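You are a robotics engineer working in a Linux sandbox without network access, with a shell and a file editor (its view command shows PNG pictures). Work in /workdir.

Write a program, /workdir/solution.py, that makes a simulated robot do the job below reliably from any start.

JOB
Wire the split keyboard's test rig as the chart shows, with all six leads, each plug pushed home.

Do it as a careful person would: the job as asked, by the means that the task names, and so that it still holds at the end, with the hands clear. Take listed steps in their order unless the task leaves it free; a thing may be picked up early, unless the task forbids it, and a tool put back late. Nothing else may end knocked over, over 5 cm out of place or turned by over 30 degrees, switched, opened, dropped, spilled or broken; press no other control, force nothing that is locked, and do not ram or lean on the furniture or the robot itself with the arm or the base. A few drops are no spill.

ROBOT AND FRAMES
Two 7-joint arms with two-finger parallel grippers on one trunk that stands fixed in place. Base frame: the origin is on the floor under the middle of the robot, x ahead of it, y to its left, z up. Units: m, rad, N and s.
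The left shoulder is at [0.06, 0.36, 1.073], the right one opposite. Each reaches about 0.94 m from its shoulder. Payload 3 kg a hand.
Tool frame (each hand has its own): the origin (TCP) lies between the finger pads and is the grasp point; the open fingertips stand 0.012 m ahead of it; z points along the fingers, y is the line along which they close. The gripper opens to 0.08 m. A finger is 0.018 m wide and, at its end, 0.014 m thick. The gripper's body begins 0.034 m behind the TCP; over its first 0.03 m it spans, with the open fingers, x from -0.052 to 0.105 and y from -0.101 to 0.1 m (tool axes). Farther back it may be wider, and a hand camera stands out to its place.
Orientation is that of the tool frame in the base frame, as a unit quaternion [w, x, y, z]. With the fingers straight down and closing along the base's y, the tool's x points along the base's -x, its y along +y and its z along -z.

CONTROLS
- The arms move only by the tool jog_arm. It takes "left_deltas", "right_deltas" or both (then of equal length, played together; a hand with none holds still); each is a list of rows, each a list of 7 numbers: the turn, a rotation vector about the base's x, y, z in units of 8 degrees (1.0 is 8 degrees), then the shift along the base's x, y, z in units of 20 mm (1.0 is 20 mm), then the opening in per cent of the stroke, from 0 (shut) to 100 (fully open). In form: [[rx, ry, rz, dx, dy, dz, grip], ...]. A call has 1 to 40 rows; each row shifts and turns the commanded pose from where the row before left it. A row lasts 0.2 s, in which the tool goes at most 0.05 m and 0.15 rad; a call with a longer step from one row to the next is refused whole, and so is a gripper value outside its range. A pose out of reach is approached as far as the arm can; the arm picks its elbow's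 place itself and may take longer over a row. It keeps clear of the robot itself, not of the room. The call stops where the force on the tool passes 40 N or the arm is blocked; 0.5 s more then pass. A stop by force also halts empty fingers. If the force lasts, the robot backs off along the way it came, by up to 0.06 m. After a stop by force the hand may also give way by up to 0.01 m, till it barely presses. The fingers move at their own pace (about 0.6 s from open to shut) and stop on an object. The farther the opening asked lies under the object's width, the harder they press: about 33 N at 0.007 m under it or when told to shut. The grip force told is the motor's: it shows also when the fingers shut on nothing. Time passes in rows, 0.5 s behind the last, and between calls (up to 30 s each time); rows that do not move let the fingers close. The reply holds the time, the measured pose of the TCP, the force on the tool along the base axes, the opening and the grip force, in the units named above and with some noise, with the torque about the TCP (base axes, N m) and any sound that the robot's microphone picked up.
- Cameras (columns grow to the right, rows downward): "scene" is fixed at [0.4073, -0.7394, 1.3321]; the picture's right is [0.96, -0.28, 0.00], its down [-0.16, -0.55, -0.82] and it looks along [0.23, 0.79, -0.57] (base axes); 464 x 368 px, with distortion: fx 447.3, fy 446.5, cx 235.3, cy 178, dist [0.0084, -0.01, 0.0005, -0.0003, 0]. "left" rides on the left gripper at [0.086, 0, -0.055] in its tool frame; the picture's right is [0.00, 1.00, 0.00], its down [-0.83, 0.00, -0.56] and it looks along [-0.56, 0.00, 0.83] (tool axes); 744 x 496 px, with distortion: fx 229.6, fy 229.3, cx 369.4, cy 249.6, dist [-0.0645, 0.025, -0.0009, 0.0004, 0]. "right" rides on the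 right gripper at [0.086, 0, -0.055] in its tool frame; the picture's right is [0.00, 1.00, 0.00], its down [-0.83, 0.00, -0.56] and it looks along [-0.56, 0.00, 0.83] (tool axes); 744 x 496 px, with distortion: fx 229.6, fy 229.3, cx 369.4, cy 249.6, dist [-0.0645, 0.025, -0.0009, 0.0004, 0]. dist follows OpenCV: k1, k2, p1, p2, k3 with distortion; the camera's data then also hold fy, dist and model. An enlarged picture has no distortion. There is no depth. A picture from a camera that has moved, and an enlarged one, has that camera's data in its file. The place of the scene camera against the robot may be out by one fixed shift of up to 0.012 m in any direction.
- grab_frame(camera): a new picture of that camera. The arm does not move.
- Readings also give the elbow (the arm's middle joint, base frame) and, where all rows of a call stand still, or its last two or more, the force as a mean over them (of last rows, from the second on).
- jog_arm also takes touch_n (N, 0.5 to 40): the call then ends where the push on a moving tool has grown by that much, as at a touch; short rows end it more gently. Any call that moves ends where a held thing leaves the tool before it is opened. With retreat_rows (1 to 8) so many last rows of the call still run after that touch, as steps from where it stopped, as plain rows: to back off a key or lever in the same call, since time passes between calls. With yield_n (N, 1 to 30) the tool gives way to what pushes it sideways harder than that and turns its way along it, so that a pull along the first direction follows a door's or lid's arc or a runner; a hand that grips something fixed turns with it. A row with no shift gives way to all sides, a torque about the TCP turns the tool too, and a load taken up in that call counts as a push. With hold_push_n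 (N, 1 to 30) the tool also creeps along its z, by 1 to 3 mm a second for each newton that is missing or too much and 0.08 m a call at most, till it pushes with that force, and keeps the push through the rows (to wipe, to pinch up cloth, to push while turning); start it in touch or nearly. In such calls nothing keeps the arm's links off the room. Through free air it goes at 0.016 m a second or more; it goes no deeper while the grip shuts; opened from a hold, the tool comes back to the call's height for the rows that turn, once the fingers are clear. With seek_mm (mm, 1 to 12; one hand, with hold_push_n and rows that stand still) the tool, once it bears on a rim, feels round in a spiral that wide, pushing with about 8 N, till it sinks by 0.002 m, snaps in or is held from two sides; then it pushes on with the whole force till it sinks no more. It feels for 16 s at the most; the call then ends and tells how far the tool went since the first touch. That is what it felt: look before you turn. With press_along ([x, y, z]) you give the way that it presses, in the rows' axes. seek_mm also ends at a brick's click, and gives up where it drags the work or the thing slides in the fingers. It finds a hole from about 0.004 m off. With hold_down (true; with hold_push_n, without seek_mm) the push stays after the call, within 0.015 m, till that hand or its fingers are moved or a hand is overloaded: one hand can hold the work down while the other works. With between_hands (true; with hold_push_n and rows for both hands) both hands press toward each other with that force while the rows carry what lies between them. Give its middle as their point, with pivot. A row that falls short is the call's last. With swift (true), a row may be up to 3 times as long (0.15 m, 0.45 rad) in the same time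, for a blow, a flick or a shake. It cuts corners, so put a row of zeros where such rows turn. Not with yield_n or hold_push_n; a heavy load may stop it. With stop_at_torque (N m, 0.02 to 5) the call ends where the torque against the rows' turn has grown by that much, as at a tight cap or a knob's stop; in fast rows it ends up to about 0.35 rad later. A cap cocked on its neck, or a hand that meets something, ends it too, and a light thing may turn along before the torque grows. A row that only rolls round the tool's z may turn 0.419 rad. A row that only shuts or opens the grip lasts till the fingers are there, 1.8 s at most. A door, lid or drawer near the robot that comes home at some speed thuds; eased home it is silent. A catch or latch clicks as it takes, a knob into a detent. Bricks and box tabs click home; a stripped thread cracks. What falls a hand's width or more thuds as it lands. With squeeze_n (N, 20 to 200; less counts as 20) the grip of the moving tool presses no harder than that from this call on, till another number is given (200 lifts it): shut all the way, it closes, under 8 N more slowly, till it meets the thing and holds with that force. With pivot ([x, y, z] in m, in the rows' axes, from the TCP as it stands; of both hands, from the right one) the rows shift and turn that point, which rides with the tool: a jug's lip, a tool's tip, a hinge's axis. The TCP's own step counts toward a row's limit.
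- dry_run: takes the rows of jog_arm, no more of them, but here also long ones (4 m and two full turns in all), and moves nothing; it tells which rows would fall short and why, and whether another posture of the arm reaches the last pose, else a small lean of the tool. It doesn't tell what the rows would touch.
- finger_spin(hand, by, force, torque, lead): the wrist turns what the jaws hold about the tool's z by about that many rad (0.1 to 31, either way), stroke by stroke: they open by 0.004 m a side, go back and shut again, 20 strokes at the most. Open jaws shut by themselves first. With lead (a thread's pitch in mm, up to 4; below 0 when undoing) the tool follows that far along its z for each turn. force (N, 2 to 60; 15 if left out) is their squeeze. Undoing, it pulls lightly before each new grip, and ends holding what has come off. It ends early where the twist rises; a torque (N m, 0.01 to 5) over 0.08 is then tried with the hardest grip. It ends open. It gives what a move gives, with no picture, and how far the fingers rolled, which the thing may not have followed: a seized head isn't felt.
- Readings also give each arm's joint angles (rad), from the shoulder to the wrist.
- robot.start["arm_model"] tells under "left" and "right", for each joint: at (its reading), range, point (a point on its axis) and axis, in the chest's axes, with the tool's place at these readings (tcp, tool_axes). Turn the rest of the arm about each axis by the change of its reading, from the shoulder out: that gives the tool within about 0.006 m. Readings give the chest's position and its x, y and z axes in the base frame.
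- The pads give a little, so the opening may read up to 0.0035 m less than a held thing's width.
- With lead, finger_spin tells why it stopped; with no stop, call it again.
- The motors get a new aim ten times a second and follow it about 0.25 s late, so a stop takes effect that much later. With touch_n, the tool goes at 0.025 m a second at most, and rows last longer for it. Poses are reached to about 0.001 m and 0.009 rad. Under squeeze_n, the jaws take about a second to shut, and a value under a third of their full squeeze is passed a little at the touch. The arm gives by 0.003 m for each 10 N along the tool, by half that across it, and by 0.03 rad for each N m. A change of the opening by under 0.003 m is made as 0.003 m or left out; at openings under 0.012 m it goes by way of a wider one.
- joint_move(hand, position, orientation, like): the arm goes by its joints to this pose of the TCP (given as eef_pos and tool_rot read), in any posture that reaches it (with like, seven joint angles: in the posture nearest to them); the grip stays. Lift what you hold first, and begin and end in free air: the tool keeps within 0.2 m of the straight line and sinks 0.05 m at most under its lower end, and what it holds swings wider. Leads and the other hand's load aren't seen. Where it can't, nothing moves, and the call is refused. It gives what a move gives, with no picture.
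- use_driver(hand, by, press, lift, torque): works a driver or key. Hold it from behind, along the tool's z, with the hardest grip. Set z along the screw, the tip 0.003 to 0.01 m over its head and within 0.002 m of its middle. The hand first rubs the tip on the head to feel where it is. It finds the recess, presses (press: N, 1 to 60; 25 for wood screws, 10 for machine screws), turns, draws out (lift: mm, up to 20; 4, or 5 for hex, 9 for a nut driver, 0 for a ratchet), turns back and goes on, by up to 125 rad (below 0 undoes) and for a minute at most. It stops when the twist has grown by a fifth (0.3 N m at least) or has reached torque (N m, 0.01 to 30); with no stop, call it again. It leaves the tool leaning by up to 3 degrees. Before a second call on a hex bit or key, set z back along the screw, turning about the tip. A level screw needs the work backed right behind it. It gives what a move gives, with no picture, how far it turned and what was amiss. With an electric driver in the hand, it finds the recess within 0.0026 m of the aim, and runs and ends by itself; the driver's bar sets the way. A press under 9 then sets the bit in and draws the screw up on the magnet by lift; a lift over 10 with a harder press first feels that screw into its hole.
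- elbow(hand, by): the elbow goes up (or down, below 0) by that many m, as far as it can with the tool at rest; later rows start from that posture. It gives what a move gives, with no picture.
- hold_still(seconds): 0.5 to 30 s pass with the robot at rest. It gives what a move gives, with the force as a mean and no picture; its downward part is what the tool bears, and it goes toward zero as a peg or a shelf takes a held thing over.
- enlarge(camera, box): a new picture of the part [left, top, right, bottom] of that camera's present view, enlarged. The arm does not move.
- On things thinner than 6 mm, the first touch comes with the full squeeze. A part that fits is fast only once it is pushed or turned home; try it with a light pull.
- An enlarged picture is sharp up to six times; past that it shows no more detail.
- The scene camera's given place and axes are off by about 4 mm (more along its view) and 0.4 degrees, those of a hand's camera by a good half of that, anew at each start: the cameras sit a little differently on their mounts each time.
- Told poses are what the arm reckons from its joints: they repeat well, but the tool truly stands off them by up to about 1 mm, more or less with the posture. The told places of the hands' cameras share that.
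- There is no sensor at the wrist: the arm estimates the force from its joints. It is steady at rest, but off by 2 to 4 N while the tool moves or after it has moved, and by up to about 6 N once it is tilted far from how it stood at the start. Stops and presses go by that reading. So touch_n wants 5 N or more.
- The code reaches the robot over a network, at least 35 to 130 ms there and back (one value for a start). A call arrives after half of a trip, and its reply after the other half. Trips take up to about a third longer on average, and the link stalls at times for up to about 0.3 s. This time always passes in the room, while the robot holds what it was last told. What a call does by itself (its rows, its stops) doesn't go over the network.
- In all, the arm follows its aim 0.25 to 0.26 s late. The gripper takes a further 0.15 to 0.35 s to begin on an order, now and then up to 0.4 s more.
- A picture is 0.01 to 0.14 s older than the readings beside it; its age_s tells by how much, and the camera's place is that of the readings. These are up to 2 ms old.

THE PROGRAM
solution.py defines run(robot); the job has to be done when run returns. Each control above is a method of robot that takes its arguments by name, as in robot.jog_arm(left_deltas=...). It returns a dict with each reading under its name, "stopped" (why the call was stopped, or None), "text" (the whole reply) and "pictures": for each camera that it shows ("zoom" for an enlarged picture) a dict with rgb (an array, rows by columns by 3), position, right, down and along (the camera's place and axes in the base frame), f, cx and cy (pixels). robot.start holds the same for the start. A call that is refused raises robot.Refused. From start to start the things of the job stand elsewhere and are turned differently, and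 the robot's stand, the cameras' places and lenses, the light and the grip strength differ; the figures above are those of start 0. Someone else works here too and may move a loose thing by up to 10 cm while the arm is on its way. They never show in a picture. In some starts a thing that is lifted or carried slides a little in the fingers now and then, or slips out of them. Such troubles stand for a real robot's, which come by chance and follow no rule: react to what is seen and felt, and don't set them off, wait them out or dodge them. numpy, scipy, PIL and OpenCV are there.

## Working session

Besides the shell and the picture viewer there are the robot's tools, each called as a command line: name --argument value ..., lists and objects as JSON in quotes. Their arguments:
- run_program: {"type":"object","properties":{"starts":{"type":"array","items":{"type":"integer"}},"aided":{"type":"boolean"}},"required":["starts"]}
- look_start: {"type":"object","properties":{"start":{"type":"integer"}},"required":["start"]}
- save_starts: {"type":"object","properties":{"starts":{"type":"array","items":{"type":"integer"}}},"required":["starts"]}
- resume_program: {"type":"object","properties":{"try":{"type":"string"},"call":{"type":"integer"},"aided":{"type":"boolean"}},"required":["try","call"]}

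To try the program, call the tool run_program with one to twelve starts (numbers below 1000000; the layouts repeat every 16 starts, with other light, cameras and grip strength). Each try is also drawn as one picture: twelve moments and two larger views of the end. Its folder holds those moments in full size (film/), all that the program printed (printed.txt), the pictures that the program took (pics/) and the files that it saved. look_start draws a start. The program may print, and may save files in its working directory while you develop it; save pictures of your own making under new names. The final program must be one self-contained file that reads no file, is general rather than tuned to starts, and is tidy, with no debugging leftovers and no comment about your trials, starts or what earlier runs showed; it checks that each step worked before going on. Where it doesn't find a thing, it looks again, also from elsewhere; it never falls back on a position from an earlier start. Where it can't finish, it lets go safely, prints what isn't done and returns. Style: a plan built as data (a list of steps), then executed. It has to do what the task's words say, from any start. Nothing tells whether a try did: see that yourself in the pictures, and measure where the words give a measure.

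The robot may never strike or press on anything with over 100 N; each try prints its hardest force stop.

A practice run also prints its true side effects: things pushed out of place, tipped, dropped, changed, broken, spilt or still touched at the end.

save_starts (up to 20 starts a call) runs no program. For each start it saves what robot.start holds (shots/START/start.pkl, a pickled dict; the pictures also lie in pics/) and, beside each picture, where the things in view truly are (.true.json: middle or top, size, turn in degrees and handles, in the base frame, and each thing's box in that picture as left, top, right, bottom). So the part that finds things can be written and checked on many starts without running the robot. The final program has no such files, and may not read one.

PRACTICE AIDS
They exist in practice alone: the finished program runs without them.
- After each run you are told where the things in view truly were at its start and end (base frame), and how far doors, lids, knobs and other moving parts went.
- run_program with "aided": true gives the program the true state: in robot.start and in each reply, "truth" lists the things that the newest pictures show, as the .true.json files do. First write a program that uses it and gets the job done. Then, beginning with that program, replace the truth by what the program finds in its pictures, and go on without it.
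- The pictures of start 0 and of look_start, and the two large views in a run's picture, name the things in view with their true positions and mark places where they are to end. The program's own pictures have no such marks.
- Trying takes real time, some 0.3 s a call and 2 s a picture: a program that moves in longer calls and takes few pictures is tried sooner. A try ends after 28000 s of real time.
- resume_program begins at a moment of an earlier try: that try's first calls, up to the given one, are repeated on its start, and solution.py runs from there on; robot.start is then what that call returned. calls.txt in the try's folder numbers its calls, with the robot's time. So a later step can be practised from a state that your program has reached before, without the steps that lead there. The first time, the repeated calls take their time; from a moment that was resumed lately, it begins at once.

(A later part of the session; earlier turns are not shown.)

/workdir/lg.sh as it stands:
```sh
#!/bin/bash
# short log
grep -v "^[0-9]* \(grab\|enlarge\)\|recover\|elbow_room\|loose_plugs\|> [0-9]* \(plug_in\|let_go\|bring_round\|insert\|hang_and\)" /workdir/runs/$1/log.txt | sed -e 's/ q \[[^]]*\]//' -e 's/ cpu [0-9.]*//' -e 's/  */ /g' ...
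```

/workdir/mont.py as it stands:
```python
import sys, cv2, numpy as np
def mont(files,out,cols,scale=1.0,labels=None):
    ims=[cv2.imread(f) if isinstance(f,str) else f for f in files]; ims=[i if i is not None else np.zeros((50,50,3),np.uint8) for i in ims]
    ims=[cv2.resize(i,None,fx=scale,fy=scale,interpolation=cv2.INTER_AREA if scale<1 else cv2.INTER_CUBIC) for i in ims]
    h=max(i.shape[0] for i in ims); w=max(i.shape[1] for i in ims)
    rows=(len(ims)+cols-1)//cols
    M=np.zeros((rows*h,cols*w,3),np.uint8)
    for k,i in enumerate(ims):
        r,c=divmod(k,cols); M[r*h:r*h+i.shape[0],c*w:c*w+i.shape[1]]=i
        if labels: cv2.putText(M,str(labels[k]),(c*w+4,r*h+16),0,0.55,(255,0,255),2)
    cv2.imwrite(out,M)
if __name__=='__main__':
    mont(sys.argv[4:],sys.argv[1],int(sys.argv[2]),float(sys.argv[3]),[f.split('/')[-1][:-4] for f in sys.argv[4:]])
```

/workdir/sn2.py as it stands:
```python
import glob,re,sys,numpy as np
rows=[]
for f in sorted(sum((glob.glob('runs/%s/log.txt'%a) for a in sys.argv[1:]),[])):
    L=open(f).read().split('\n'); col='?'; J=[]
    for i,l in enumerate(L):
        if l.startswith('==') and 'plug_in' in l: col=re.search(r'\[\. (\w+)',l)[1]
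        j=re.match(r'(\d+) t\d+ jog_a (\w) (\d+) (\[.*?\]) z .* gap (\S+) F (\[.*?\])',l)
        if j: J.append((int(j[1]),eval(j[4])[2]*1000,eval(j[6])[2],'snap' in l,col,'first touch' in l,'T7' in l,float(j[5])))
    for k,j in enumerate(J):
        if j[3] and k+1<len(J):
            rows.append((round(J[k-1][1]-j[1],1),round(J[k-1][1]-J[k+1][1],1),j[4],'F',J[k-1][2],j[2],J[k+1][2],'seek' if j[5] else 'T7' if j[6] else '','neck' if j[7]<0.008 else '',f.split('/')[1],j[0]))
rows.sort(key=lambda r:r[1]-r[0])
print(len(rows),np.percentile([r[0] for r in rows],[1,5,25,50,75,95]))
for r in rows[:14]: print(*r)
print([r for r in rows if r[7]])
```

```bash
cd /workdir && cat src/c_plugs.py; cat src/e_survey.py
```

```text
# ---------------------------------------------------------------- plugs

Shape = namedtuple("Shape", "pin body wide thin")   # lengths of pin and body, the body's half sizes
SHAPES = {
    "red": Shape(0.009, 0.026, 0.006, 0.006),
    "yellow": Shape(0.014, 0.025, 0.0055, 0.0055),
    "blue": Shape(0.014, 0.025, 0.0055, 0.0055),
    "white": Shape(0.009, 0.026, 0.008, 0.0045),
}
RELIEF = 0.011   # the sleeve between body and cord


@dataclass
class Plug:
    colour: str
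    place: np.ndarray    # the middle of the body
    axes: np.ndarray     # columns: towards the pin, across the wide side, across the thin side
    quality: float = 0.0

    @property
    def shape(self):
        return SHAPES[self.colour]

    @property
    def along(self):
        return self.axes[:, 0]

    @property
    def is_round(self):
        return self.shape.wide == self.shape.thin

    @property
    def roll(self):
        """By how many degrees a flat plug is tipped on to its edge."""
        return 0 if self.is_round else np.degrees(np.arctan(self.axes[2, 1] / (self.axes[2, 2] + 1e-9)))

    @property
    def is_tipped(self):
        """Whether it is rolled too far to be gripped by its narrow sides."""
        return abs(self.roll) > 38

    @property
    def tip(self):
        return self.place + self.along * (self.shape.body / 2 + self.shape.pin)

    @property
    def rear(self):
        return self.place - self.along * self.shape.body / 2

    def centred(self):
        """In the tool frame: this plug, set square and midway between the fingers."""
        along = unit(self.along * [1, 0, 1])
        return Plug(self.colour, self.place * [1, 0, 1], np.c_[along, Y, np.cross(along, Y)])

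    def moved(self, shift, axes):
        return Plug(self.colour, shift + axes @ self.place, axes @ self.axes, self.quality)


def plug_axes(azimuth, pitch, roll=0.0):
    """Axes of a plug that points at the azimuth and by the pitch downwards (degrees; arrays allowed)."""
    angles = np.stack(np.broadcast_arrays(azimuth, pitch, roll), -1)
    return Rotation.from_euler("ZYX", angles, degrees=True).as_matrix()


def plug_likeness(view, colour, places, along):
    """For many guessed places of a plug: how well the colour fills body and relief and stays out of their surround."""
    shape = SHAPES[colour]
    half, edge = shape.body / 2, shape.wide + 0.003
    inside = [(a, b) for a in np.linspace(-half + 0.002, half - 0.002, 5) for b in (-0.0034, 0, 0.0034)]
    inside += [(-half - a, 0) for a in (0.003, 0.006, 0.009, 0.012, 0.016)]
    outside = [(a, b) for a in np.linspace(-half, half, 4) for b in (-edge, edge)]
    outside += [(-half - a, b) for a in (0.007, 0.012) for b in (-0.006, 0.006)]
    outside += [(half + 0.006, b) for b in (-0.004, 0, 0.004)] if colour != "white" else \
        [(half + 0.014, b) for b in (-0.003, 0, 0.003)]
    spots = np.array(inside + outside)
    weights = np.r_[np.full(len(inside), 1 / len(inside)), np.full(len(outside), -1 / len(outside))]
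    across = unit(np.cross(along, places - view.place) + 1e-9)
    points = places[:, None] + spots[:, :1] * along + spots[:, 1:] * across[:, None]
    return view.sample(view.colour(colour), points) @ weights


def spot_plugs(view, colour, low, high, z):
    """Plugs that seem to lie level at that height in a rectangle, best first."""
    grid = level_grid(low, high, z, 0.001)
    thickness = cv2.distanceTransform((view.sample(view.colour(colour), grid) > 0.5).astype(np.uint8),
                                      cv2.DIST_L2, 3)
    thick = (thickness > 3.2) & (cv2.dilate(thickness, np.ones((21, 21), np.uint8)) < 17)
    places = grid[::2, ::2][thick[::2, ::2]]
    if not len(places):
        return []
    axes = plug_axes(np.arange(0, 360, 10), 0)
    scores = np.stack([plug_likeness(view, colour, places, along) for along in axes[:, :, 0]], 1)
    plugs = []
    for k in np.argsort(-scores.max(1)):
        if scores[k].max() < 0.55:
            break
        plug = Plug(colour, places[k], axes[scores[k].argmax()], scores[k].max())
        if all(np.linalg.norm(((plug.place - p.place) @ p.axes / [0.028, 0.010, 1])) > 1 for p in plugs):
            plugs.append(plug)
    return plugs


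@lru_cache
def plug_edges(colour, flanks):
    """Short pieces of the edges of body and relief: their middles, their spans and the normals of their two faces."""
    _, body, wide, thin = SHAPES[colour]
    disc = CIRCLE[::2, [2, 0, 1]] * 1.025
    if wide == thin:
        rings = [(body / 2, disc * wide), (0.0011 - body / 2, disc * wide), (-body / 2, disc * (wide - 0.0011))]
    else:
        section = np.array([[0, a * wide, b * thin] for a in (-1, 1) for b in (-1, 1)])
        rings = [(end * (body / 2 - 0.0002), section - np.sign(section) * [0, 0.0001, 0.0002]) for end in (-1, 1)]
    pieces = []
    for part in (rings, [(-body / 2, disc * 0.0039), (-body / 2 - RELIEF, disc * 0.0025)]):
        corners = np.concatenate([ring + x * X for x, ring in part])
        hull = ConvexHull(corners)
        for face, k in np.ndindex(hull.neighbors.shape):
            normal, other = hull.equations[[face, hull.neighbors[face, k]], :3]
            start, end = corners[np.delete(hull.simplices[face], k)]
            if face < hull.neighbors[face, k] and normal @ other < 0.999 and (flanks or abs(end - start)[0] < 0.02):
                count = int(np.linalg.norm(end - start) / 0.0045) + 1
                span = (end - start) / count * np.sign(np.cross(normal, other) @ (end - start))
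                pieces += [(start + (n + 0.5) / count * (end - start), span, normal, other) for n in range(count)]
    return np.array(pieces, np.float32).transpose(1, 0, 2)


def edge_support(view, colour, flanks, places, axes, reach):
    """For many guessed poses: the lengths of the edges in sight, and how much of them the picture bears out."""
    middles, spans, normals, others = plug_edges(colour, flanks)
    sights = middles - np.einsum("ni,nij->nj", view.place - places, axes).astype(np.float32)[:, None]
    facing, other_facing = (sights * normals).sum(-1) < 0, (sights * others).sum(-1) < 0
    crease = facing & other_facing & ((normals * others).sum(-1) < 0.8) & (reach < 0.0008)
    under_cord = middles[:, 0] < 0.001 - SHAPES[colour].body / 2 - RELIEF
    guess, piece = np.nonzero((facing != other_facing) & ~under_cord | crease)
    facing, crease = facing[guess, piece], crease[guess, piece]
    across = np.cross(spans[piece], unit(sights[guess, piece])) * np.where(facing, -1, 1)[:, None]
    points = places[guess] + np.einsum("nij,nj->ni", axes[guess], middles[piece])
    gripped_box = colour == "white" and not flanks    # its shaded side takes on the colour of the mat
    faint = (np.linalg.norm(middles[piece, 1:], axis=1) < 0.0042) | (crease & (not gripped_box))
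    lengths = np.linalg.norm(across, axis=1) * np.where(faint, 0.4, 1)
    outward = reach * np.einsum("nij,nj->ni", axes[guess], unit(across + 1e-9))
    inside, outside = (view.sample(view.tint(colour), points + side * outward) for side in (-1, 1))
    step = inside - outside
    shading = ramp(abs(step[:, 1]), 0.03 + 100 * reach, 0.15 + 200 * reach) * (reach < 0.0008)
    support = np.maximum(shading * np.where(faint | gripped_box, 1, 0.4), ramp(step[:, 0], 0.02, 0.2))
    support *= ramp(inside[:, 1], -0.85, -0.45) if gripped_box else ramp(inside[:, 0], -0.06, 0.04)
    return np.bincount(guess, lengths, len(places)), np.bincount(guess, lengths * support, len(places))


def fit_plug(views, colour, flanks, pose, low, high, reach, cost):
    """The plug whose edges best fit the views. pose turns rows of numbers between low and high into places and axes."""
    def merit(batch):
        lengths, borne = np.mean([edge_support(view, colour, flanks, *pose(batch), reach) for view in views], axis=0)
        return borne - 0.3 * lengths - abs(batch) @ cost

    dice = np.random.default_rng(0)
    trials = dice.uniform(low, high, (12000, len(low))) * dice.choice([1, 1, 0.3], (12000, 1))
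    for reach in np.geomspace(reach, 0.00025, 12):
        merits = np.concatenate([merit(trials[first:first + 1000]) for first in range(0, len(trials), 1000)])
        best = trials[np.argsort(-merits)[:60]]
        a, b, c = best[dice.integers(0, len(best), (3, 800))]
        noise = dice.normal(0, 20 * reach, a.shape) * np.subtract(high, low) * dice.choice([0.3, 0.3, 1, 1, 8], a.shape)
        trials = np.r_[best, np.clip(a + dice.uniform(0, 0.8, (800, 1)) ** 2 * (b - c) + noise, low, high)]
    places, axes = pose(np.median(best[:9], axis=0)[None])
    quality = min(borne[0] / lengths[0] for lengths, borne in
                  (edge_support(view, colour, flanks, places, axes, 0.0004) for view in views))
    return Plug(colour, places[0], axes[0], quality)


def measure_lying(views, guess):
    """The plug's full pose from two or more views; the guess has to be about right as seen from the first."""
    sight = unit(guess.place - views[0].place)
    ways = np.array([guess.along, np.cross(Z, guess.along), sight / sight[2]])

    def pose(trials):
        return guess.place + trials[:, :3] @ ways, plug_axes(heading(guess.along) + trials[:, 3], *trials[:, 4:].T)

    roll = 0 if guess.is_round else 100
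    return fit_plug(views, guess.colour, True, pose, [-0.01, -0.003, -0.003, -25, -25, -roll],
                    [0.01, 0.003, 0.04, 25, 75, roll], 0.003, np.zeros(6))


def is_plugged(view, colour, mouth):
    """Whether the view shows a plug standing in the socket with this mouth."""
    if colour == "white":    # its body hardly stands out from the box, but it hides the ring
        return not find_rings(view, colour, mouth - 0.022, mouth + 0.022, mouth[2], 0.0005)
    feet = level_grid(mouth - 0.012, mouth + 0.013, mouth[2], 0.002).reshape(-1, 1, 3)
    body = np.array([[0, aside, up] for aside in (-0.0035, 0, 0.0035) for up in np.linspace(0.006, 0.024, 6)])
    return view.sample(view.colour(colour), feet + body).mean(1).max() > 0.6


def measure_held(view, held, place, axes):
    """The plug's pose in the tool frame, from a picture of the fingers and the pose it last had."""
    held, half = held.centred(), held.shape.body / 2
    sight = unit(held.rear - (view.place - place) @ axes)
    ways = np.array([sight, Y, unit(np.cross(sight, Y))])

    def pose(trials):
        turned = Rotation.from_euler("YZ", trials[:, 3:5], degrees=True).as_matrix() @ held.axes \
            @ plug_axes(0, 0, trials[:, 5])
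        return place + (held.rear + trials[:, :3] @ ways + half * turned[:, :, 0]) @ axes.T, axes @ turned

    span = np.array([0.02, 0.0013, 0.009, 35, 2, 1e-6 if held.is_round else 7])
    low, high = -span, span.copy()
    high[3] = np.degrees(np.arccos(held.along[2])) - 61    # seen end-on, a plug fits any picture of its rear
    plug = fit_plug([view], held.colour, False, pose, low, high, 0.0007, np.array([5, 0, 2, 7, 1, 1]) / 1000 / span)
    return plug.moved(-axes.T @ place, axes.T)
# ---------------------------------------------------------------- finding the rig

PARKED = np.array([0.37, 0.50, 0.97])


def park(hand):
    place = PARKED * [1, SIDE[hand.name], 1]
    if np.linalg.norm(hand.place - place) > 0.02:
        hand.go(place, attitude(-45 * SIDE[hand.name], 45), UPRIGHT, STROKE)


def take_turn(station, name):
    """That hand, with the other one out of its way."""
    for hand in station.hands.values():
        if hand.name != name:
            park(hand)
    return station.hands[name]


def look_at_rig(station, centre, looks):
    """Pictures from both hands; a look is (ahead, outward, height, tilt, roll) from the centre."""
    views = []
    for name in HANDS:
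        hand, side = take_turn(station, name), SIDE[name]
        for ahead, outward, height, tilt, roll in looks:
            hand.go(centre + [ahead, side * outward, height], attitude(0, tilt, side * roll),
                    WRIST_OVER if roll == 180 else UPRIGHT, STROKE)
            view = hand.picture()
            if hand.mat is None:
                hand.mat = mat_colour(view, centre + [-0.2, -0.15, 0], centre + [-0.08, 0.15, 0], station.bench)
                view.mat = hand.mat
            views.append(view)
    return views


def survey(station):
    """Finds the twelve sockets and calibrates the hand cameras on them."""
    centre, views, found = np.array([0.74, 0.0, station.top]), [], None
    low, high = centre - [0.16, 0.45, 0], centre + [0.2, 0.45, 0]
    for ahead, outward, roll in ((-0.07, 0.05, 0), (-0.04, 0.10, 25), (-0.10, 0.0, -25)):
        views += look_at_rig(station, centre, [(ahead, outward, 0.19, 10, roll),
                                               (ahead, outward + 0.1, 0.17, 20, roll)])
        found = identify(views, low, high, station.top)
        if found:
            break
    if not found:
        raise Setback("the rig's sockets were not found")
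    station.sockets = found[0]
    for outward in (0.08, 0.11, 0.05):
        views = look_at_rig(station, station.middle, [(-0.07, outward, 0.12, 10, -50), (-0.07, outward, 0.12, 10, 60),
                                                      (-0.07, 0.02, 0.08, 70, 180)]) + views
        found = identify(views, station.middle - [0.05, 0.28, 0], station.middle + [0.08, 0.28, 0], station.top)
        if found:
            mounts, sockets, error = adjust(found[1], found[0], station.top)
            if error < 0.4:
                station.sockets, station.top = sockets, sockets["tester USB"][2]
                for name, hand in station.hands.items():
                    hand.mount = mounts[name]
                return
    raise Setback("the rig's sockets could not be measured")
```

```bash
cd /workdir && python sn2.py '039*' | cut -c1-400 | head -12; ls runs/039_start92/dump | tail -8; python vd.py 0.8 3 'runs/039_start92/dump/*inspect*' 2>&1 | tail -3; cat vd.py
```

```text
145 [1.644 2.3   3.8   4.1   4.3   4.6  ]
0.6 -1.2 blue F 20.5 23.0 4.7  neck 039_start92 458
3.7 3.4 blue F 23.3 23.8 1.2  neck 039_start93 496
2.1 1.8 yellow F 11.4 12.5 -1.6   039_start95 303
3.7 3.5 red F 15.0 11.8 -0.5   039_start100 138
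2.2 2.0 white F 14.0 15.1 1.7   039_start100 204
3.7 3.5 white F 14.2 11.8 0.3   039_start103 187
4.2 4.0 yellow F 19.8 15.0 6.1   039_start103 297
4.2 4.0 yellow F 17.1 11.8 2.9   039_start103 326
2.6 2.4 yellow F 17.7 8.4 1.0   039_start92 298
4.2 4.0 yellow F 11.6 8.9 -0.3   039_start93 315
4.0 3.8 blue F 13.8 10.8 2.7   039_start94 541
516_sight_box.pkl
520_sight_box.pkl
524_sight_box.pkl
558_inspect.pkl
561_find_plug.pkl
567_examine.pkl
576_sight_held.pkl
577_sight_box.pkl
  File "/workdir/mont.py", line 5, in mont
    h=max(i.shape[0] for i in ims); w=max(i.shape[1] for i in ims)
ValueError: max() iterable argument is empty
from lib import *
import sys
ims=[];lab=[]
sc=float(sys.argv[1]); cols=int(sys.argv[2])
for pat in sys.argv[3:]:
  for f in dumps(pat):
    d=load(f); n=f.split('/')[-1][4:-4]
    for v in d['views']:
        P=[]
        if n=='examine' and d['result']: P=[d['result'][0]]
        if n=='sight_held': h=d['after'][0]; P=[h.held.moved(h.place,h.axes)]
        if n=='find_plug' and d['result']: P=[d['result'][0]]
        if n=='standing_plug' and d['result']: P=[d['result']]
        im=draw(v,P)
        if False:
            for u in v.project(d['result']+RING_RADIUS*CIRCLE): cv2.circle(im,(int(u[0]),int(u[1])),2,(255,0,255),-1)
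        if n in('examine','sight_held') and P: print(tag(f),n,ppr(P[0]),near_truth(d,P[0]))
        ims.append(im); lab.append(tag(f))
mont(ims,'view/a.png',cols,sc,lab)
```

```bash
cd /workdir && cat lib.py | head -70; python vd.py 0.8 3 '039_start92/dump/*inspect*' 2>&1 | tail -3; grep is_plugged runs/039_start92/log.txt | cut -c1-120
```

```text
import glob
exec(''.join(open(f).read() for f in sorted(glob.glob('/workdir/src/[a-h]_*.py'))))
import pickle, time, json
from mont import mont
np.set_printoptions(precision=4,suppress=True,linewidth=170)
def q2R(q): return Rotation.from_quat([q[1],q[2],q[3],q[0]]).as_matrix()
SURV=(16,17,18,19,20,22,24,25,28,29,30,31)
def survey(s):
    L=pickle.load(open(f'/workdir/runs/006_start{s}/survey.pkl','rb'))
    V=[View(l['pic'],l['h'],q2R(l['rot'])) for l in L]
    c=np.array(L[1]['pos'])
    for k in (0,6):
        m=mat_colour(V[k+1],c+[-0.06,-0.15,0],c+[0.1,0.15,0],0.74)
        for v in V[k:k+6]: v.mat=m
    T={}
    for l in L:
        tr=l['truth']; tr=tr['things'] if isinstance(tr,dict) else tr
        for t in tr:
            if 'plug' in t['name']: T[tuple(t['centre'])]=t
    return V,list(T.values())
def draw(v,plugs,im=None):
    im=v.rgb[:,:,::-1].copy() if im is None else im
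    for p in plugs:
        P,N=outline(v,p)
        for u in v.project(P): cv2.circle(im,(int(u[0]*8),int(u[1]*8)),8,(255,0,255),-1,cv2.LINE_AA,3)
        a,b=v.project([p.place,p.tip]); cv2.line(im,tuple(a.astype(int).tolist()),tuple(b.astype(int).tolist()),(0,0,0),1)
    return im
def ppr(p):
    e=Rotation.from_matrix(p.axes).as_euler('ZYX',degrees=True)
    return '%s (%.4f %.4f %.4f) az %.0f pitch %.1f roll %.0f q %.2f'%(p.colour,*p.place,*e,p.quality)
def fat(o):
    if isinstance(o,tuple) and len(o)==2 and o[0]=='View': v=View.__new__(View); v.hidden=[]; v.__dict__.update(o[1]); v.maps={}; return v
    if isinstance(o,tuple) and len(o)==2 and o[0]=='Plug': return Plug(**o[1])
    if isinstance(o,tuple) and len(o)==2 and o[0] in('Hand','Station'):
        class H: pass
        h=H(); h.__dict__.update({k:fat(v) for k,v in o[1].items()})
        if o[0]=='Hand':
            h.place=np.array(h.readings[h.name+'_eef_pos']); h.axes=q2R(h.readings[h.name+'_tool_rot']); h.gap=h.readings[h.name+'_finger_gap']
        elif h.sockets: h.middle=h.sockets['tester USB']; h.bench=h.top-0.04
        return h
    if isinstance(o,(list,tuple)): return [fat(x) for x in o]
    if isinstance(o,dict): return {k:fat(v) for k,v in o.items()}
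    return o
def load(f):
    d=pickle.load(open(f,'rb')); t=d.pop('truth'); d=fat(d); d['truth']=(t['things'] if isinstance(t,dict) else t) or []; return d
def near_truth(d,p):
    c=p.place+p.along*(p.shape.pin-0.011)/2
    T=[t for t in d['truth'] if t['name']==p.colour+' plug']
    if not T: return None
    t=min(T,key=lambda t:np.linalg.norm(t['centre']-c)); return (c-t['centre'])*1000
def dumps(pat): return sorted(glob.glob('/workdir/runs/'+pat))
def tag(f): p=f.split('/'); return p[-3].replace('start','')+':'+p[-1][:3]

def outline(v,p):
    m,s,a,b=plug_edges(p.colour,True); si=m-(v.place-p.place)@p.axes
    fa,fb=(si*a).sum(1)<0,(si*b).sum(1)<0
    k=(fa!=fb)|(fa&fb&((a*b).sum(1)<0.8))
    return p.place+np.r_[m[k]-s[k]/4,m[k]+s[k]/4]@p.axes.T,None
def hpr(p): return '%s ang %.1f q%.2f'%((p.place*1000).round(1),np.degrees(np.arctan2(-p.along[0],p.along[2])),p.quality)

def offline(run,dump):
    class Rob: pass
    r=Rob(); r.start=pickle.load(open('/workdir/shots/%s/start.pkl'%run.split('start')[1],'rb'))
    d=load('/workdir/runs/%s/dump/%s.pkl'%(run,dump)); h=d['after'][0]
    S=load(sorted(f for f in glob.glob('/workdir/runs/%s/dump/*find_plug.pkl'%run) if f.split('/')[-1]<=dump+'z')[-1])['after'][0]
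    st=Station(r); st.sockets,st.filled,st.top=S.sockets,S.filled,S.top
    if hasattr(h,'readings'): st.readings=h.readings
    return st,d
  > 545 is_plugged [. red [0.7478 0.1205 0.779 ]] -> True cpu 0.0
  > 545 is_plugged [. red [0.7478 0.1205 0.779 ]] -> True cpu 0.0
  > 545 is_plugged [. yellow [0.7453 0.0807 0.779 ]] -> True cpu 0.0
  > 545 is_plugged [. yellow [0.7453 0.0807 0.779 ]] -> True cpu 0.0
  > 545 is_plugged [. white [0.7431 0.0388 0.779 ]] -> True cpu 0.0
  > 545 is_plugged [. white [0.7431 0.0388 0.779 ]] -> True cpu 0.0
  > 545 is_plugged [. blue [ 0.7402 -0.0012  0.779 ]] -> True cpu 0.0
  > 545 is_plugged [. blue [ 0.7402 -0.0012  0.779 ]] -> True cpu 0.0
  > 551 is_plugged [. red [ 0.7821 -0.0866  0.779 ]] -> True cpu 0.0
  > 551 is_plugged [. red [ 0.7821 -0.0866  0.779 ]] -> True cpu 0.0
  > 551 is_plugged [. red [ 0.7821 -0.1347  0.779 ]] -> True cpu 0.0
  > 551 is_plugged [. red [ 0.7821 -0.1347  0.779 ]] -> True cpu 0.0
  > 551 is_plugged [. yellow [ 0.7401 -0.0655  0.779 ]] -> True cpu 0.0
  > 551 is_plugged [. yellow [ 0.7401 -0.0655  0.779 ]] -> True cpu 0.0
  > 551 is_plugged [. yellow [ 0.7401 -0.1558  0.779 ]] -> True cpu 0.0
  > 551 is_plugged [. yellow [ 0.7401 -0.1558  0.779 ]] -> True cpu 0.0
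  > 551 is_plugged [. white [ 0.7403 -0.1107  0.779 ]] -> True cpu 0.0
  > 551 is_plugged [. white [ 0.7403 -0.1107  0.779 ]] -> True cpu 0.0
  > 558 is_plugged [. red [ 0.7402 -0.3285  0.779 ]] -> True cpu 0.0
  > 558 is_plugged [. red [ 0.7402 -0.3285  0.779 ]] -> True cpu 0.0
  > 558 is_plugged [. yellow [ 0.7401 -0.2833  0.779 ]] -> True cpu 0.0
  > 558 is_plugged [. yellow [ 0.7401 -0.2833  0.779 ]] -> True cpu 0.0
  > 558 is_plugged [. blue [ 0.74   -0.2111  0.779 ]] -> False cpu 0.0
  > 558 is_plugged [. blue [ 0.74   -0.2111  0.779 ]] -> False cpu 0.0
```

View /workdir/view/a.png

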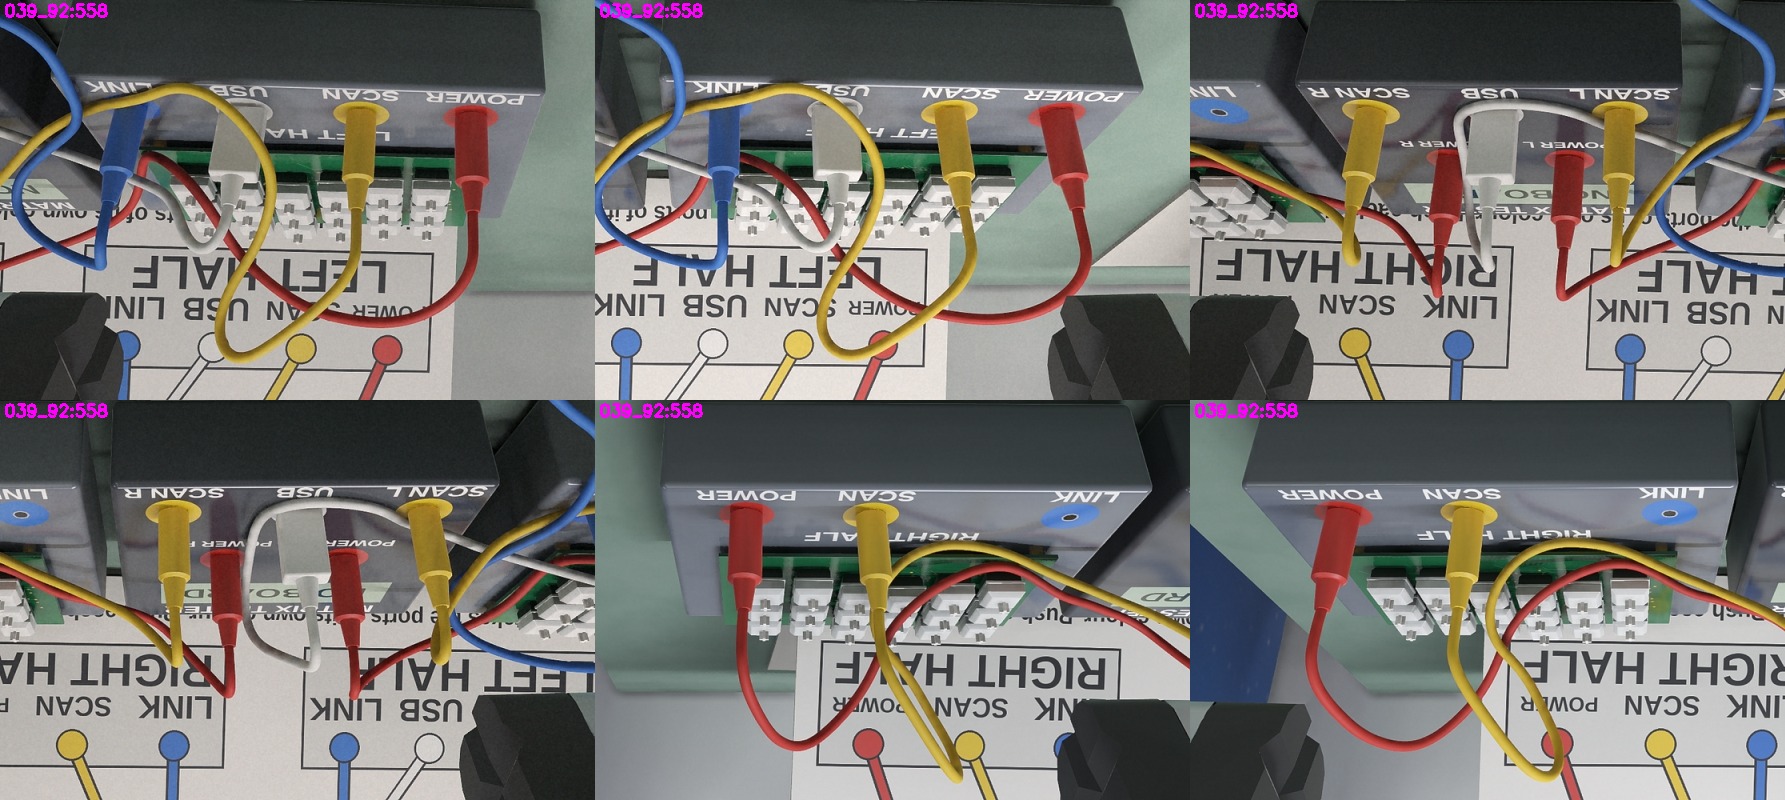

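```bash
cd /workdir && ./ss.sh '0[23]*' 2>/dev/null | grep -B1 "POP" | grep -o "^# .*\|[^|]*POP[^|]*" | cut -c1-220; ls -d runs/0[23]*/ | wc -l; grep -l "def standing_plug" old/*/*.py runs/*/solution.py | tail -2
```

```text
49
```

```bash
cd /workdir && ./lg.sh 039_start96 255 345 170 | grep -v "^[0-9]* t[0-9]* hold" | head -110
```

```text
255 t464 jog_a l 3 [0.6501, 0.208, 0.7719] z [ 0.26 -0.13 -0.96] gap 0.029 F [-0.8, -0.5, 1.8] 
256 t467 jog_a l 10 [0.6485, 0.2075, 0.7542] z [ 0.25 -0.13 -0.96] gap 0.029 F [-1.3, 0.3, 4.5] T7
257 t468 jog_a l 1 [0.6486, 0.2082, 0.7543] z [ 0.25 -0.13 -0.96] gap 0.0098 F [0.5, 1.3, 5.0] 
 > 257 close_on [left held([-5.49 0. 10.4738] ang 76.3 q0.00) <yellow [0.656 0.2046 0.7458] az-27 p-2.8 r0 q0.81> [0.6493 0.2079 0.7537] M [[0.3 0.6 0. 1.9 0. 0.9 1.2] [ 
 > 257 grip_for_plugging [left held([-5.49 0. 10.4738] ang 76.3 q0.00) yellow tester SCAN L <yellow [0.656 0.2046 0.7458] az-27 p-2.8 r0 q0.81> 0.0275] -> True
258 t470 jog_a l 3 [0.6482, 0.2074, 0.7839] z [ 0.25 -0.13 -0.96] gap 0.0098 F [-2.5, 0.1, 0.6] 
259 t474 jog_a l 16 [0.541, 0.117, 1.16] z [ 0.25 -0.13 -0.96] gap 0.0098 F [-0.9, -0.9, 1.8] 
 > 261 free_spot [. left held([-5.49 0. 10.4738] ang 76.3 q0.00) yellow [0.5406 0.1156 0.7399] 0.0550 0.1200] -> [0.5466 0.1581 0.7419]
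262 t479 joint l 0 [0.5307, 0.1697, 1.1599] z [-0.18 0. -0.98] gap 0.0098 F [-1.6, -1.0, 0.7] 
263 t483 joint l 0 [0.5304, 0.1705, 1.14] z [ 0.97 0.01 -0.24] gap 0.0098 F [0.0, -1.9, 4.9] 
264 t489 jog_a l 25 [0.591, 0.0787, 0.8906] z [ 0.97 -0. -0.24] gap 0.0098 F [-0.9, -1.6, 4.0] 
265 t491 jog_a l 9 [0.6821, 0.0034, 0.8388] z [ 0.97 0. -0.23] gap 0.0098 F [-1.8, -1.0, 4.4] 
 > 267 sight_held [left held([-6.0185 -0.3572 9.0109] ang 77.0 q0.83)] -> None
 > 269 sight_box [left held([-6.0185 -0.3572 9.0109] ang 77.0 q0.83) tester SCAN L] -> True
 > 269 take_aim [left held([-6.0185 -0.3572 9.0109] ang 77.0 q0.83) yellow tester SCAN L] -> [[ 0.733 -0.0149 0.8143] M]
270 t496 jog_a l 10 [0.733, -0.0155, 0.8183] z [ 0.97 -0. -0.23] gap 0.0098 F [-1.2, -2.1, 4.8] 
271 t499 jog_a l 3 [0.732, -0.0152, 0.8066] z [ 0.98 -0. -0.22] gap 0.0098 F [-0.9, -0.8, 4.9] STOP: sank went: [-0.0003, 0.0001, -0.005]
 > 271 feel_for_hole [left held([-6.0185 -0.3572 9.0109] ang 77.0 q0.83) [ 0.733 -0.0149 0.8143] 3] -> True
272 t500 jog_a l 16 [0.732, -0.0152, 0.8066] z [ 0.98 -0. -0.22] gap 0.0098 F [-1.0, -1.1, 4.7] STOP: touch T7
273 t501 jog_a l 3 [0.7317, -0.0152, 0.8064] z [ 0.98 -0. -0.21] gap 0.0098 F [-2.2, -1.4, 15.0] 
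274 t502 jog_a l 1 [0.7318, -0.0152, 0.8053] z [ 0.98 -0. -0.21] gap 0.0098 F [-3.2, -0.6, 18.6] 
275 t503 jog_a l 1 [0.7319, -0.0151, 0.8042] z [ 0.98 -0. -0.2 ] gap 0.0098 F [-3.5, -0.5, 19.9] 
276 t504 jog_a l 1 [0.7319, -0.0151, 0.8041] z [ 0.98 -0. -0.2 ] gap 0.0098 F [-5.3, 0.5, 24.3] 
277 t504 jog_a l 1 [0.732, -0.0152, 0.8041] z [ 0.98 -0. -0.2 ] gap 0.0098 F [-7.1, 0.7, 24.6] 
278 t505 jog_a l 1 [0.733, -0.015, 0.8036] z [ 0.98 -0. -0.21] gap 0.0098 F [-8.8, 0.8, 25.8] 
279 t506 jog_a l 3 [0.7323, -0.0148, 0.8036] z [ 0.98 -0. -0.2 ] gap 0.0098 F [1.4, -3.5, 22.0] 
280 t507 jog_a l 1 [0.732, -0.0147, 0.8036] z [ 0.98 -0. -0.2 ] gap 0.0098 F [1.9, -3.9, 21.7] 
281 t508 jog_a l 1 [0.732, -0.0147, 0.8036] z [ 0.98 -0. -0.19] gap 0.0098 F [1.8, -3.7, 23.4] 
282 t509 jog_a l 1 [0.7315, -0.0146, 0.8035] z [ 0.98 -0. -0.19] gap 0.0098 F [5.5, -4.7, 22.2] 
283 t510 jog_a l 3 [0.732, -0.0149, 0.8043] z [ 0.98 -0. -0.21] gap 0.0098 F [-1.4, -1.0, 6.2] 
 > 283 push [left held([-6.0185 -0.3572 9.0109] ang 77.0 q0.83) [ 0.733 -0.0149 0.8143] 19 0.7983] -> False
284 t511 jog_a l 1 [0.7318, -0.0142, 0.8029] z [ 0.98 -0. -0.21] gap 0.0189 F [-0.3, -2.2, 4.5] 
285 t512 jog_a l 6 [0.7326, -0.0145, 0.8252] z [ 0.98 -0. -0.21] gap 0.0189 F [-0.2, -2.1, 2.6] 
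286 t514 jog_a l 1 [0.7325, -0.0143, 0.8251] z [ 0.98 -0. -0.21] gap 0.005 F [-0.3, -1.8, 2.7] 
 > 286 regrip [left [ 0.7326 -0.0144 0.8248] [0.0140 0.0250 0.0055 0.0055]] -> None
287 t516 jog_a l 16 [0.7324, -0.0144, 0.8251] z [ 0.98 -0. -0.21] gap 0.005 F [-0.4, -2.4, 2.4] STOP: touch T7
288 t517 jog_a l 3 [0.7326, -0.0145, 0.825] z [ 0.98 -0. -0.21] gap 0.005 F [-2.5, -2.4, 12.4] 
289 t518 jog_a l 1 [0.7325, -0.0145, 0.8235] z [ 0.98 -0. -0.2 ] gap 0.005 F [-2.2, -1.9, 15.5] 
290 t518 jog_a l 1 [0.7323, -0.0145, 0.8244] z [ 0.98 -0. -0.2 ] gap 0.005 F [-1.6, -0.4, 21.4] 
291 t519 jog_a l 1 [0.7322, -0.0144, 0.8243] z [ 0.98 -0. -0.2 ] gap 0.005 F [-1.6, -1.4, 24.9] 
292 t520 jog_a l 1 [0.7324, -0.0144, 0.8243] z [ 0.98 -0. -0.19] gap 0.005 F [-2.3, -1.0, 28.7] 
293 t521 jog_a l 1 [0.7323, -0.0144, 0.8242] z [ 0.98 -0. -0.19] gap 0.005 F [-2.1, -0.5, 31.8] 
294 t521 jog_a l 1 [0.7337, -0.0145, 0.8241] z [ 0.98 -0. -0.19] gap 0.005 F [-3.5, -0.6, 32.5] 
295 t522 jog_a l 1 [0.7347, -0.0149, 0.824] z [ 0.98 -0. -0.19] gap 0.005 F [-6.2, -0.4, 33.8] 
296 t523 jog_a l 3 [0.732, -0.0146, 0.8241] z [ 0.98 -0. -0.19] gap 0.005 F [0.4, -0.9, 31.6] 
297 t524 jog_a l 1 [0.7311, -0.0144, 0.8238] z [ 0.98 -0. -0.19] gap 0.005 F [4.0, -1.4, 31.0] 
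298 t525 jog_a l 3 [0.7318, -0.0145, 0.8243] z [ 0.98 -0. -0.21] gap 0.005 F [0.1, -1.8, 6.7] 
 > 298 push [left [ 0.7326 -0.0144 0.8248] 30 0.8118] -> False
299 t526 jog_a l 1 [0.731, -0.0145, 0.8232] z [ 0.98 -0. -0.21] gap 0.0189 F [-0.7, -2.1, 3.9] 
300 t528 jog_a l 5 [0.7322, -0.0143, 0.8042] z [ 0.98 -0. -0.21] gap 0.0189 F [-1.9, -2.2, 3.2] 
301 t529 jog_a l 1 [0.7322, -0.0143, 0.8043] z [ 0.98 -0. -0.21] gap 0.0098 F [-1.9, -2.6, 3.2] 
 > 301 regrip [left [ 0.732 -0.0143 0.8042] [0.0140 0.0250 0.0055 0.0055]] -> None
 > 301 seat [left held([-4.8798 0. 9.5899] ang 77.4 q0.00) tester SCAN L [ 0.733 -0.0149 0.8143]] -> False
302 t531 jog_a l 6 [0.7321, -0.0147, 0.8366] z [ 0.98 -0. -0.22] gap 0.0098 F [-0.6, -2.2, 3.0] 
303 t532 jog_a l 4 [0.6823, 0.0041, 0.8379] z [ 0.98 -0. -0.22] gap 0.0098 F [1.0, -3.3, 3.3] 
 > 305 sight_held [left held([-5.6393 -0.2016 8.804 ] ang 77.4 q0.83)] -> None
 > 307 sight_box [left held([-5.6393 -0.2016 8.804 ] ang 77.4 q0.83) tester SCAN L] -> True
 > 307 take_aim [left held([-5.6393 -0.2016 8.804 ] ang 77.4 q0.83) yellow tester SCAN L] -> [[ 0.7331 -0.0143 0.8138] M]
308 t539 jog_a l 22 [0.7326, -0.0153, 0.8172] z [ 0.98 0. -0.22] gap 0.0098 F [-0.1, -3.6, 3.7] 
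309 t548 jog_a l 3 [0.7349, -0.0155, 0.805] z [ 0.98 0. -0.22] gap 0.0098 F [-0.8, -1.7, 5.3] STOP: sank went: [0.0024, -0.0005, -0.0048]
 > 309 feel_for_hole [left held([-5.6393 -0.2016 8.804 ] ang 77.4 q0.83) [ 0.7331 -0.0143 0.8138] 3] -> True
310 t549 jog_a l 16 [0.7348, -0.0155, 0.805] z [ 0.98 0. -0.21] gap 0.0098 F [-0.3, -2.0, 4.7] STOP: touch T7
311 t550 jog_a l 3 [0.7349, -0.0155, 0.805] z [ 0.98 0. -0.22] gap 0.0098 F [-4.2, 0.3, 15.6] 
312 t551 jog_a l 1 [0.7347, -0.0155, 0.805] z [ 0.98 0. -0.21] gap 0.0098 F [-3.4, -0.5, 20.1] 
313 t552 jog_a l 1 [0.7347, -0.0155, 0.805] z [ 0.98 0. -0.21] gap 0.0098 F [-5.2, 0.3, 24.4] 
314 t552 jog_a l 1 [0.7348, -0.0155, 0.8049] z [ 0.98 0. -0.21] gap 0.0098 F [-8.7, 1.1, 25.0] 
315 t553 jog_a l 1 [0.7353, -0.0156, 0.8048] z [ 0.98 0. -0.21] gap 0.0098 F [-13.7, 4.0, 24.3] 
316 t554 jog_a l 3 [0.735, -0.0156, 0.8047] z [ 0.98 0. -0.21] gap 0.0098 F [-0.1, -0.8, 20.3] 
317 t555 jog_a l 1 [0.735, -0.0156, 0.8047] z [ 0.98 0. -0.2 ] gap 0.0098 F [-1.3, -0.2, 23.8] 
318 t556 jog_a l 1 [0.7346, -0.0152, 0.8046] z [ 0.98 0. -0.2 ] gap 0.0098 F [3.7, -1.8, 21.9] 
319 t557 jog_a l 1 [0.7334, -0.0151, 0.8032] z [ 0.98 0. -0.2 ] gap 0.0098 F [1.9, -2.0, 21.1] 
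320 t558 jog_a l 1 [0.7334, -0.0151, 0.8032] z [ 0.98 0. -0.2 ] gap 0.0098 F [2.4, -2.8, 22.9] 
321 t559 jog_a l 3 [0.7339, -0.0153, 0.8037] z [ 0.98 0. -0.22] gap 0.0098 F [-0.9, -0.4, 5.2] 
 > 321 push [left held([-5.6393 -0.2016 8.804 ] ang 77.4 q0.83) [ 0.7331 -0.0143 0.8138] 19 0.7978] -> False
322 t560 jog_a l 1 [0.7337, -0.0153, 0.8032] z [ 0.98 0. -0.22] gap 0.0189 F [0.0, -1.6, 4.7] 
323 t562 jog_a l 6 [0.7324, -0.0147, 0.8241] z [ 0.98 0. -0.22] gap 0.0189 F [0.0, -1.5, 2.8] 
324 t563 jog_a l 1 [0.7325, -0.0146, 0.8242] z [ 0.98 0. -0.22] gap 0.0051 F [-0.3, -0.8, 2.6] 
 > 324 regrip [left [ 0.7326 -0.0145 0.8249] [0.0140 0.0250 0.0055 0.0055]] -> None
325 t565 jog_a l 16 [0.7324, -0.0145, 0.8242] z [ 0.98 0. -0.21] gap 0.0051 F [-0.4, -1.7, 3.1] STOP: touch T7
326 t566 jog_a l 3 [0.7329, -0.0148, 0.8241] z [ 0.98 0. -0.21] gap 0.0051 F [-1.2, -2.4, 13.4] 
327 t567 jog_a l 1 [0.7328, -0.015, 0.8228] z [ 0.98 -0. -0.21] gap 0.0051 F [-0.9, -3.0, 14.8] 
328 t568 jog_a l 1 [0.7328, -0.0148, 0.8235] z [ 0.98 0. -0.2 ] gap 0.0051 F [-1.6, -2.7, 22.3] 
329 t568 jog_a l 1 [0.7327, -0.0149, 0.8235] z [ 0.98 0. -0.2 ] gap 0.0051 F [-2.3, -2.1, 25.6] 
330 t569 jog_a l 1 [0.7328, -0.0149, 0.8234] z [ 0.98 0. -0.2 ] gap 0.0051 F [-3.2, -1.4, 29.2] 
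331 t570 jog_a l 1 [0.733, -0.015, 0.8233] z [ 0.98 0. -0.19] gap 0.0051 F [-1.9, -2.6, 32.6] 
332 t571 jog_a l 1 [0.7337, -0.0155, 0.8233] z [ 0.98 0. -0.2 ] gap 0.0051 F [-4.8, -1.7, 33.1] 
333 t572 jog_a l 1 [0.7342, -0.0157, 0.8233] z [ 0.98 0. -0.2 ] gap 0.0051 F [-7.7, -1.7, 34.4] 
334 t573 jog_a l 3 [0.7318, -0.015, 0.823] z [ 0.98 0. -0.19] gap 0.0051 F [-1.9, -2.0, 32.5] 
335 t574 jog_a l 1 [0.7311, -0.0146, 0.823] z [ 0.98 0. -0.19] gap 0.0051 F [1.1, -2.4, 31.8] 
336 t575 jog_a l 3 [0.7315, -0.0147, 0.8236] z [ 0.98 0. -0.22] gap 0.0053 F [-0.8, -2.1, 6.7] 
 > 336 push [left [ 0.7326 -0.0145 0.8249] 30 0.8119] -> False
337 t576 jog_a l 1 [0.7316, -0.0149, 0.8225] z [ 0.98 0. -0.22] gap 0.0194 F [-1.3, -3.0, 4.3] 
338 t577 jog_a l 5 [0.7321, -0.0147, 0.805] z [ 0.98 0. -0.22] gap 0.0194 F [-1.1, -2.5, 3.9] 
339 t578 jog_a l 1 [0.7321, -0.0152, 0.8051] z [ 0.98 -0. -0.22] gap 0.0094 F [-0.5, -3.7, 4.0] 
 > 339 regrip [left [ 0.7322 -0.0149 0.8043] [0.0140 0.0250 0.0055 0.0055]] -> None
 > 339 seat [left held([-4.8815 0. 9.5823] ang 77.5 q0.00) tester SCAN L [ 0.7331 -0.0143 0.8138]] -> False
340 t580 jog_a l 6 [0.7321, -0.0144, 0.8353] z [ 0.98 0. -0.22] gap 0.0094 F [-0.3, -1.8, 2.4] 
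341 t582 jog_a l 4 [0.682, 0.0034, 0.8387] z [ 0.98 0. -0.22] gap 0.0094 F [0.6, -3.1, 3.8] 
 > 343 sight_held [left held([-6.9275 -0.3303 11.0291] ang 78.5 q0.86)] -> None
 > 345 sight_box [left held([-6.9275 -0.3303 11.0291] ang 78.5 q0.86) tester SCAN L] -> True
 > 345 take_aim [left held([-6.9275 -0.3303 11.0291] ang 78.5 q0.86) yellow tester SCAN L] -> [[ 0.731 -0.0147 0.8154] M]
```

```bash
cd /workdir && grep -c "heard.*pop" runs/0[23]*/log.txt | grep -v ":0"; grep -h "heard.*pop" runs/0[23]*/log.txt | sed -e 's/ q \[[^]]*\]//' | cut -c1-220; grep -h "heard" runs/03[59]*/log.txt | sed -e 's/.*heard/heard/' | sort | uniq -c; ./lg.sh 039_start97 44 68 170
```

```text
runs/024_start50/log.txt:1
runs/026_start59/log.txt:1
runs/027_start66/log.txt:1
runs/035_start80/log.txt:1
runs/035_start83/log.txt:1
runs/035_start91/log.txt:1
runs/039_start92/log.txt:1
380 t657 joint l 0 [0.5897, 0.1068, 0.8485] z [-0.  0. -1.] gap 0.017 F [-0.3, -0.2, -0.5]   heard: pop
39 t842 jog_a r 2 [0.6873, 0.0433, 0.812] z [ 0.97  0.02 -0.24] gap 0.0097 F [0.8, 1.8, 1.4]   heard: pop
805 t1328 jog_a l 5 [0.7822, -0.009, 0.8334] z [ 0.97 -0.02 -0.24] gap 0.0154 F [2.6, -2.2, -1.7]   heard: pop
364 t662 jog_a l 6 [0.7332, -0.0163, 0.8347] z [ 0.97  0.01 -0.23] gap 0.01 F [2.6, -0.4, 0.3]   heard: pop
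470 t863 jog_a r 6 [0.783, -0.0092, 0.8367] z [ 0.96  0.   -0.3 ] gap 0.01 F [-1.0, 2.3, -1.4]   heard: pop
652 t1045 jog_a r 6 [0.6878, 0.0418, 0.8374] z [ 0.97  0.01 -0.25] gap 0.0099 F [-0.9, 4.1, -7.0]   heard: pop
463 t786 jog_a r 6 [0.7313, -0.0013, 0.8375] z [ 0.95 -0.07 -0.31] gap 0.0097 F [4.9, 1.0, -0.3]   heard: pop
      4 heard: pop
    278 heard: snap
      1 heard: thud
46 t82 jog_a l 2 [0.7205, 0.287, 0.8359] z [ 0.14 0.02 -0.99] gap 0.08 F [0.4, -3.0, 0.1] 
 > 48 examine [left <red [0.7269 0.2711 0.7455] az10 p0.0 r0 q1.00>] -> [<red [0.7237 0.2704 0.7449] az8 p0.3 r0 q0.82> .]
49 t86 jog_a l 3 [0.7159, 0.2688, 0.8149] z [ 0.46 0.06 -0.89] gap 0.0306 F [1.6, 0.9, 0.8] 
50 t87 jog_a l 3 [0.7155, 0.2698, 0.7713] z [ 0.46 0.06 -0.89] gap 0.0306 F [-0.2, -0.3, 1.5] 
51 t90 jog_a l 10 [0.7155, 0.27, 0.7545] z [ 0.46 0.06 -0.89] gap 0.0304 F [1.6, -3.4, 2.7] T7
52 t91 jog_a l 1 [0.7152, 0.2698, 0.7545] z [ 0.46 0.06 -0.89] gap 0.0106 F [-0.4, -2.7, 5.6] 
 > 52 close_on [left held([-3.083 -0. 12.5165] ang 62.0 q0.00) <red [0.7237 0.2704 0.7449] az8 p0.3 r0 q0.82> [0.7154 0.2693 0.7539] M [[0.3 0.6 0. 1.9 0. 0.9 1.2] [ 0.3 
 > 52 grip_for_plugging [left held([-3.083 -0. 12.5165] ang 62.0 q0.00) red tester POWER L <red [0.7237 0.2704 0.7449] az8 p0.3 r0 q0.82> 0.0255] -> True
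53 t92 jog_a l 3 [0.7156, 0.27, 0.7836] z [ 0.46 0.06 -0.89] gap 0.0106 F [2.6, -0.5, 0.0] 
54 t96 jog_a l 16 [0.5909, 0.2427, 1.1593] z [ 0.46 0.06 -0.88] gap 0.0106 F [3.0, -0.5, 0.1] 
 > 56 free_spot [. left held([-3.083 -0. 12.5165] ang 62.0 q0.00) red [0.5909 0.2428 0.7395] 0.0550 0.1200] -> [0.5579 0.2388 0.7415]
57 t103 joint l 0 [0.581, 0.17, 1.1599] z [-0.18 -0. -0.98] gap 0.0106 F [-0.3, 1.0, -1.2] 
58 t107 joint l 0 [0.5813, 0.1703, 1.1393] z [ 0.88 0.01 -0.47] gap 0.0106 F [1.8, -1.5, -1.0] 
59 t113 jog_a l 30 [0.6218, 0.1881, 0.8895] z [ 0.88 0. -0.47] gap 0.0106 F [2.2, -0.6, 2.6] 
60 t116 jog_a l 12 [0.7728, 0.1305, 0.835] z [ 0.88 0. -0.47] gap 0.0106 F [2.1, -0.7, -0.1] heard: thud
 > 62 sight_held [left held([-4.429 1.1995 13.1346] ang 63.2 q0.85)] -> None
 > 63 sight_box [left held([-4.429 1.1995 13.1346] ang 63.2 q0.85) tester POWER L] -> True
 > 63 take_aim [left held([-4.429 1.1995 13.1346] ang 63.2 q0.85) red tester POWER L] -> [[0.8227 0.1141 0.8114] M]
64 t121 jog_a l 10 [0.8228, 0.114, 0.8158] z [ 0.89 0. -0.45] gap 0.0106 F [2.8, -2.4, 1.8] 
65 t139 jog_a l 3 [0.8219, 0.1131, 0.8037] z [ 0.9 0.02 -0.44] gap 0.0106 F [-2.2, -0.1, 10.3] went: [-0.001, -0.0008, -0.0052]
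 > 65 feel_for_hole [left held([-4.429 1.1995 13.1346] ang 63.2 q0.85) [0.8227 0.1141 0.8114] 3] -> True
66 t141 jog_a l 16 [0.8225, 0.1129, 0.7994] z [ 0.9 0.04 -0.44] gap 0.0106 F [2.5, -1.4, 1.8] STOP: touch T7 heard: snap
67 t142 jog_a l 1 [0.8226, 0.113, 0.7994] z [ 0.89 0.04 -0.44] gap 0.0106 F [2.3, -0.9, 2.5] 
 > 67 push [left held([-4.429 1.1995 13.1346] ang 63.2 q0.85) [0.8227 0.1141 0.8114] 19 0.8004] -> True
 > 67 seat [left held([-4.429 1.1995 13.1346] ang 63.2 q0.85) tester POWER L [0.8227 0.1141 0.8114]] -> True
68 t143 jog_a l 1 [0.8224, 0.112, 0.7992] z [ 0.9 0.03 -0.44] gap 0.0205 F [2.6, 0.3, 1.5] 
```

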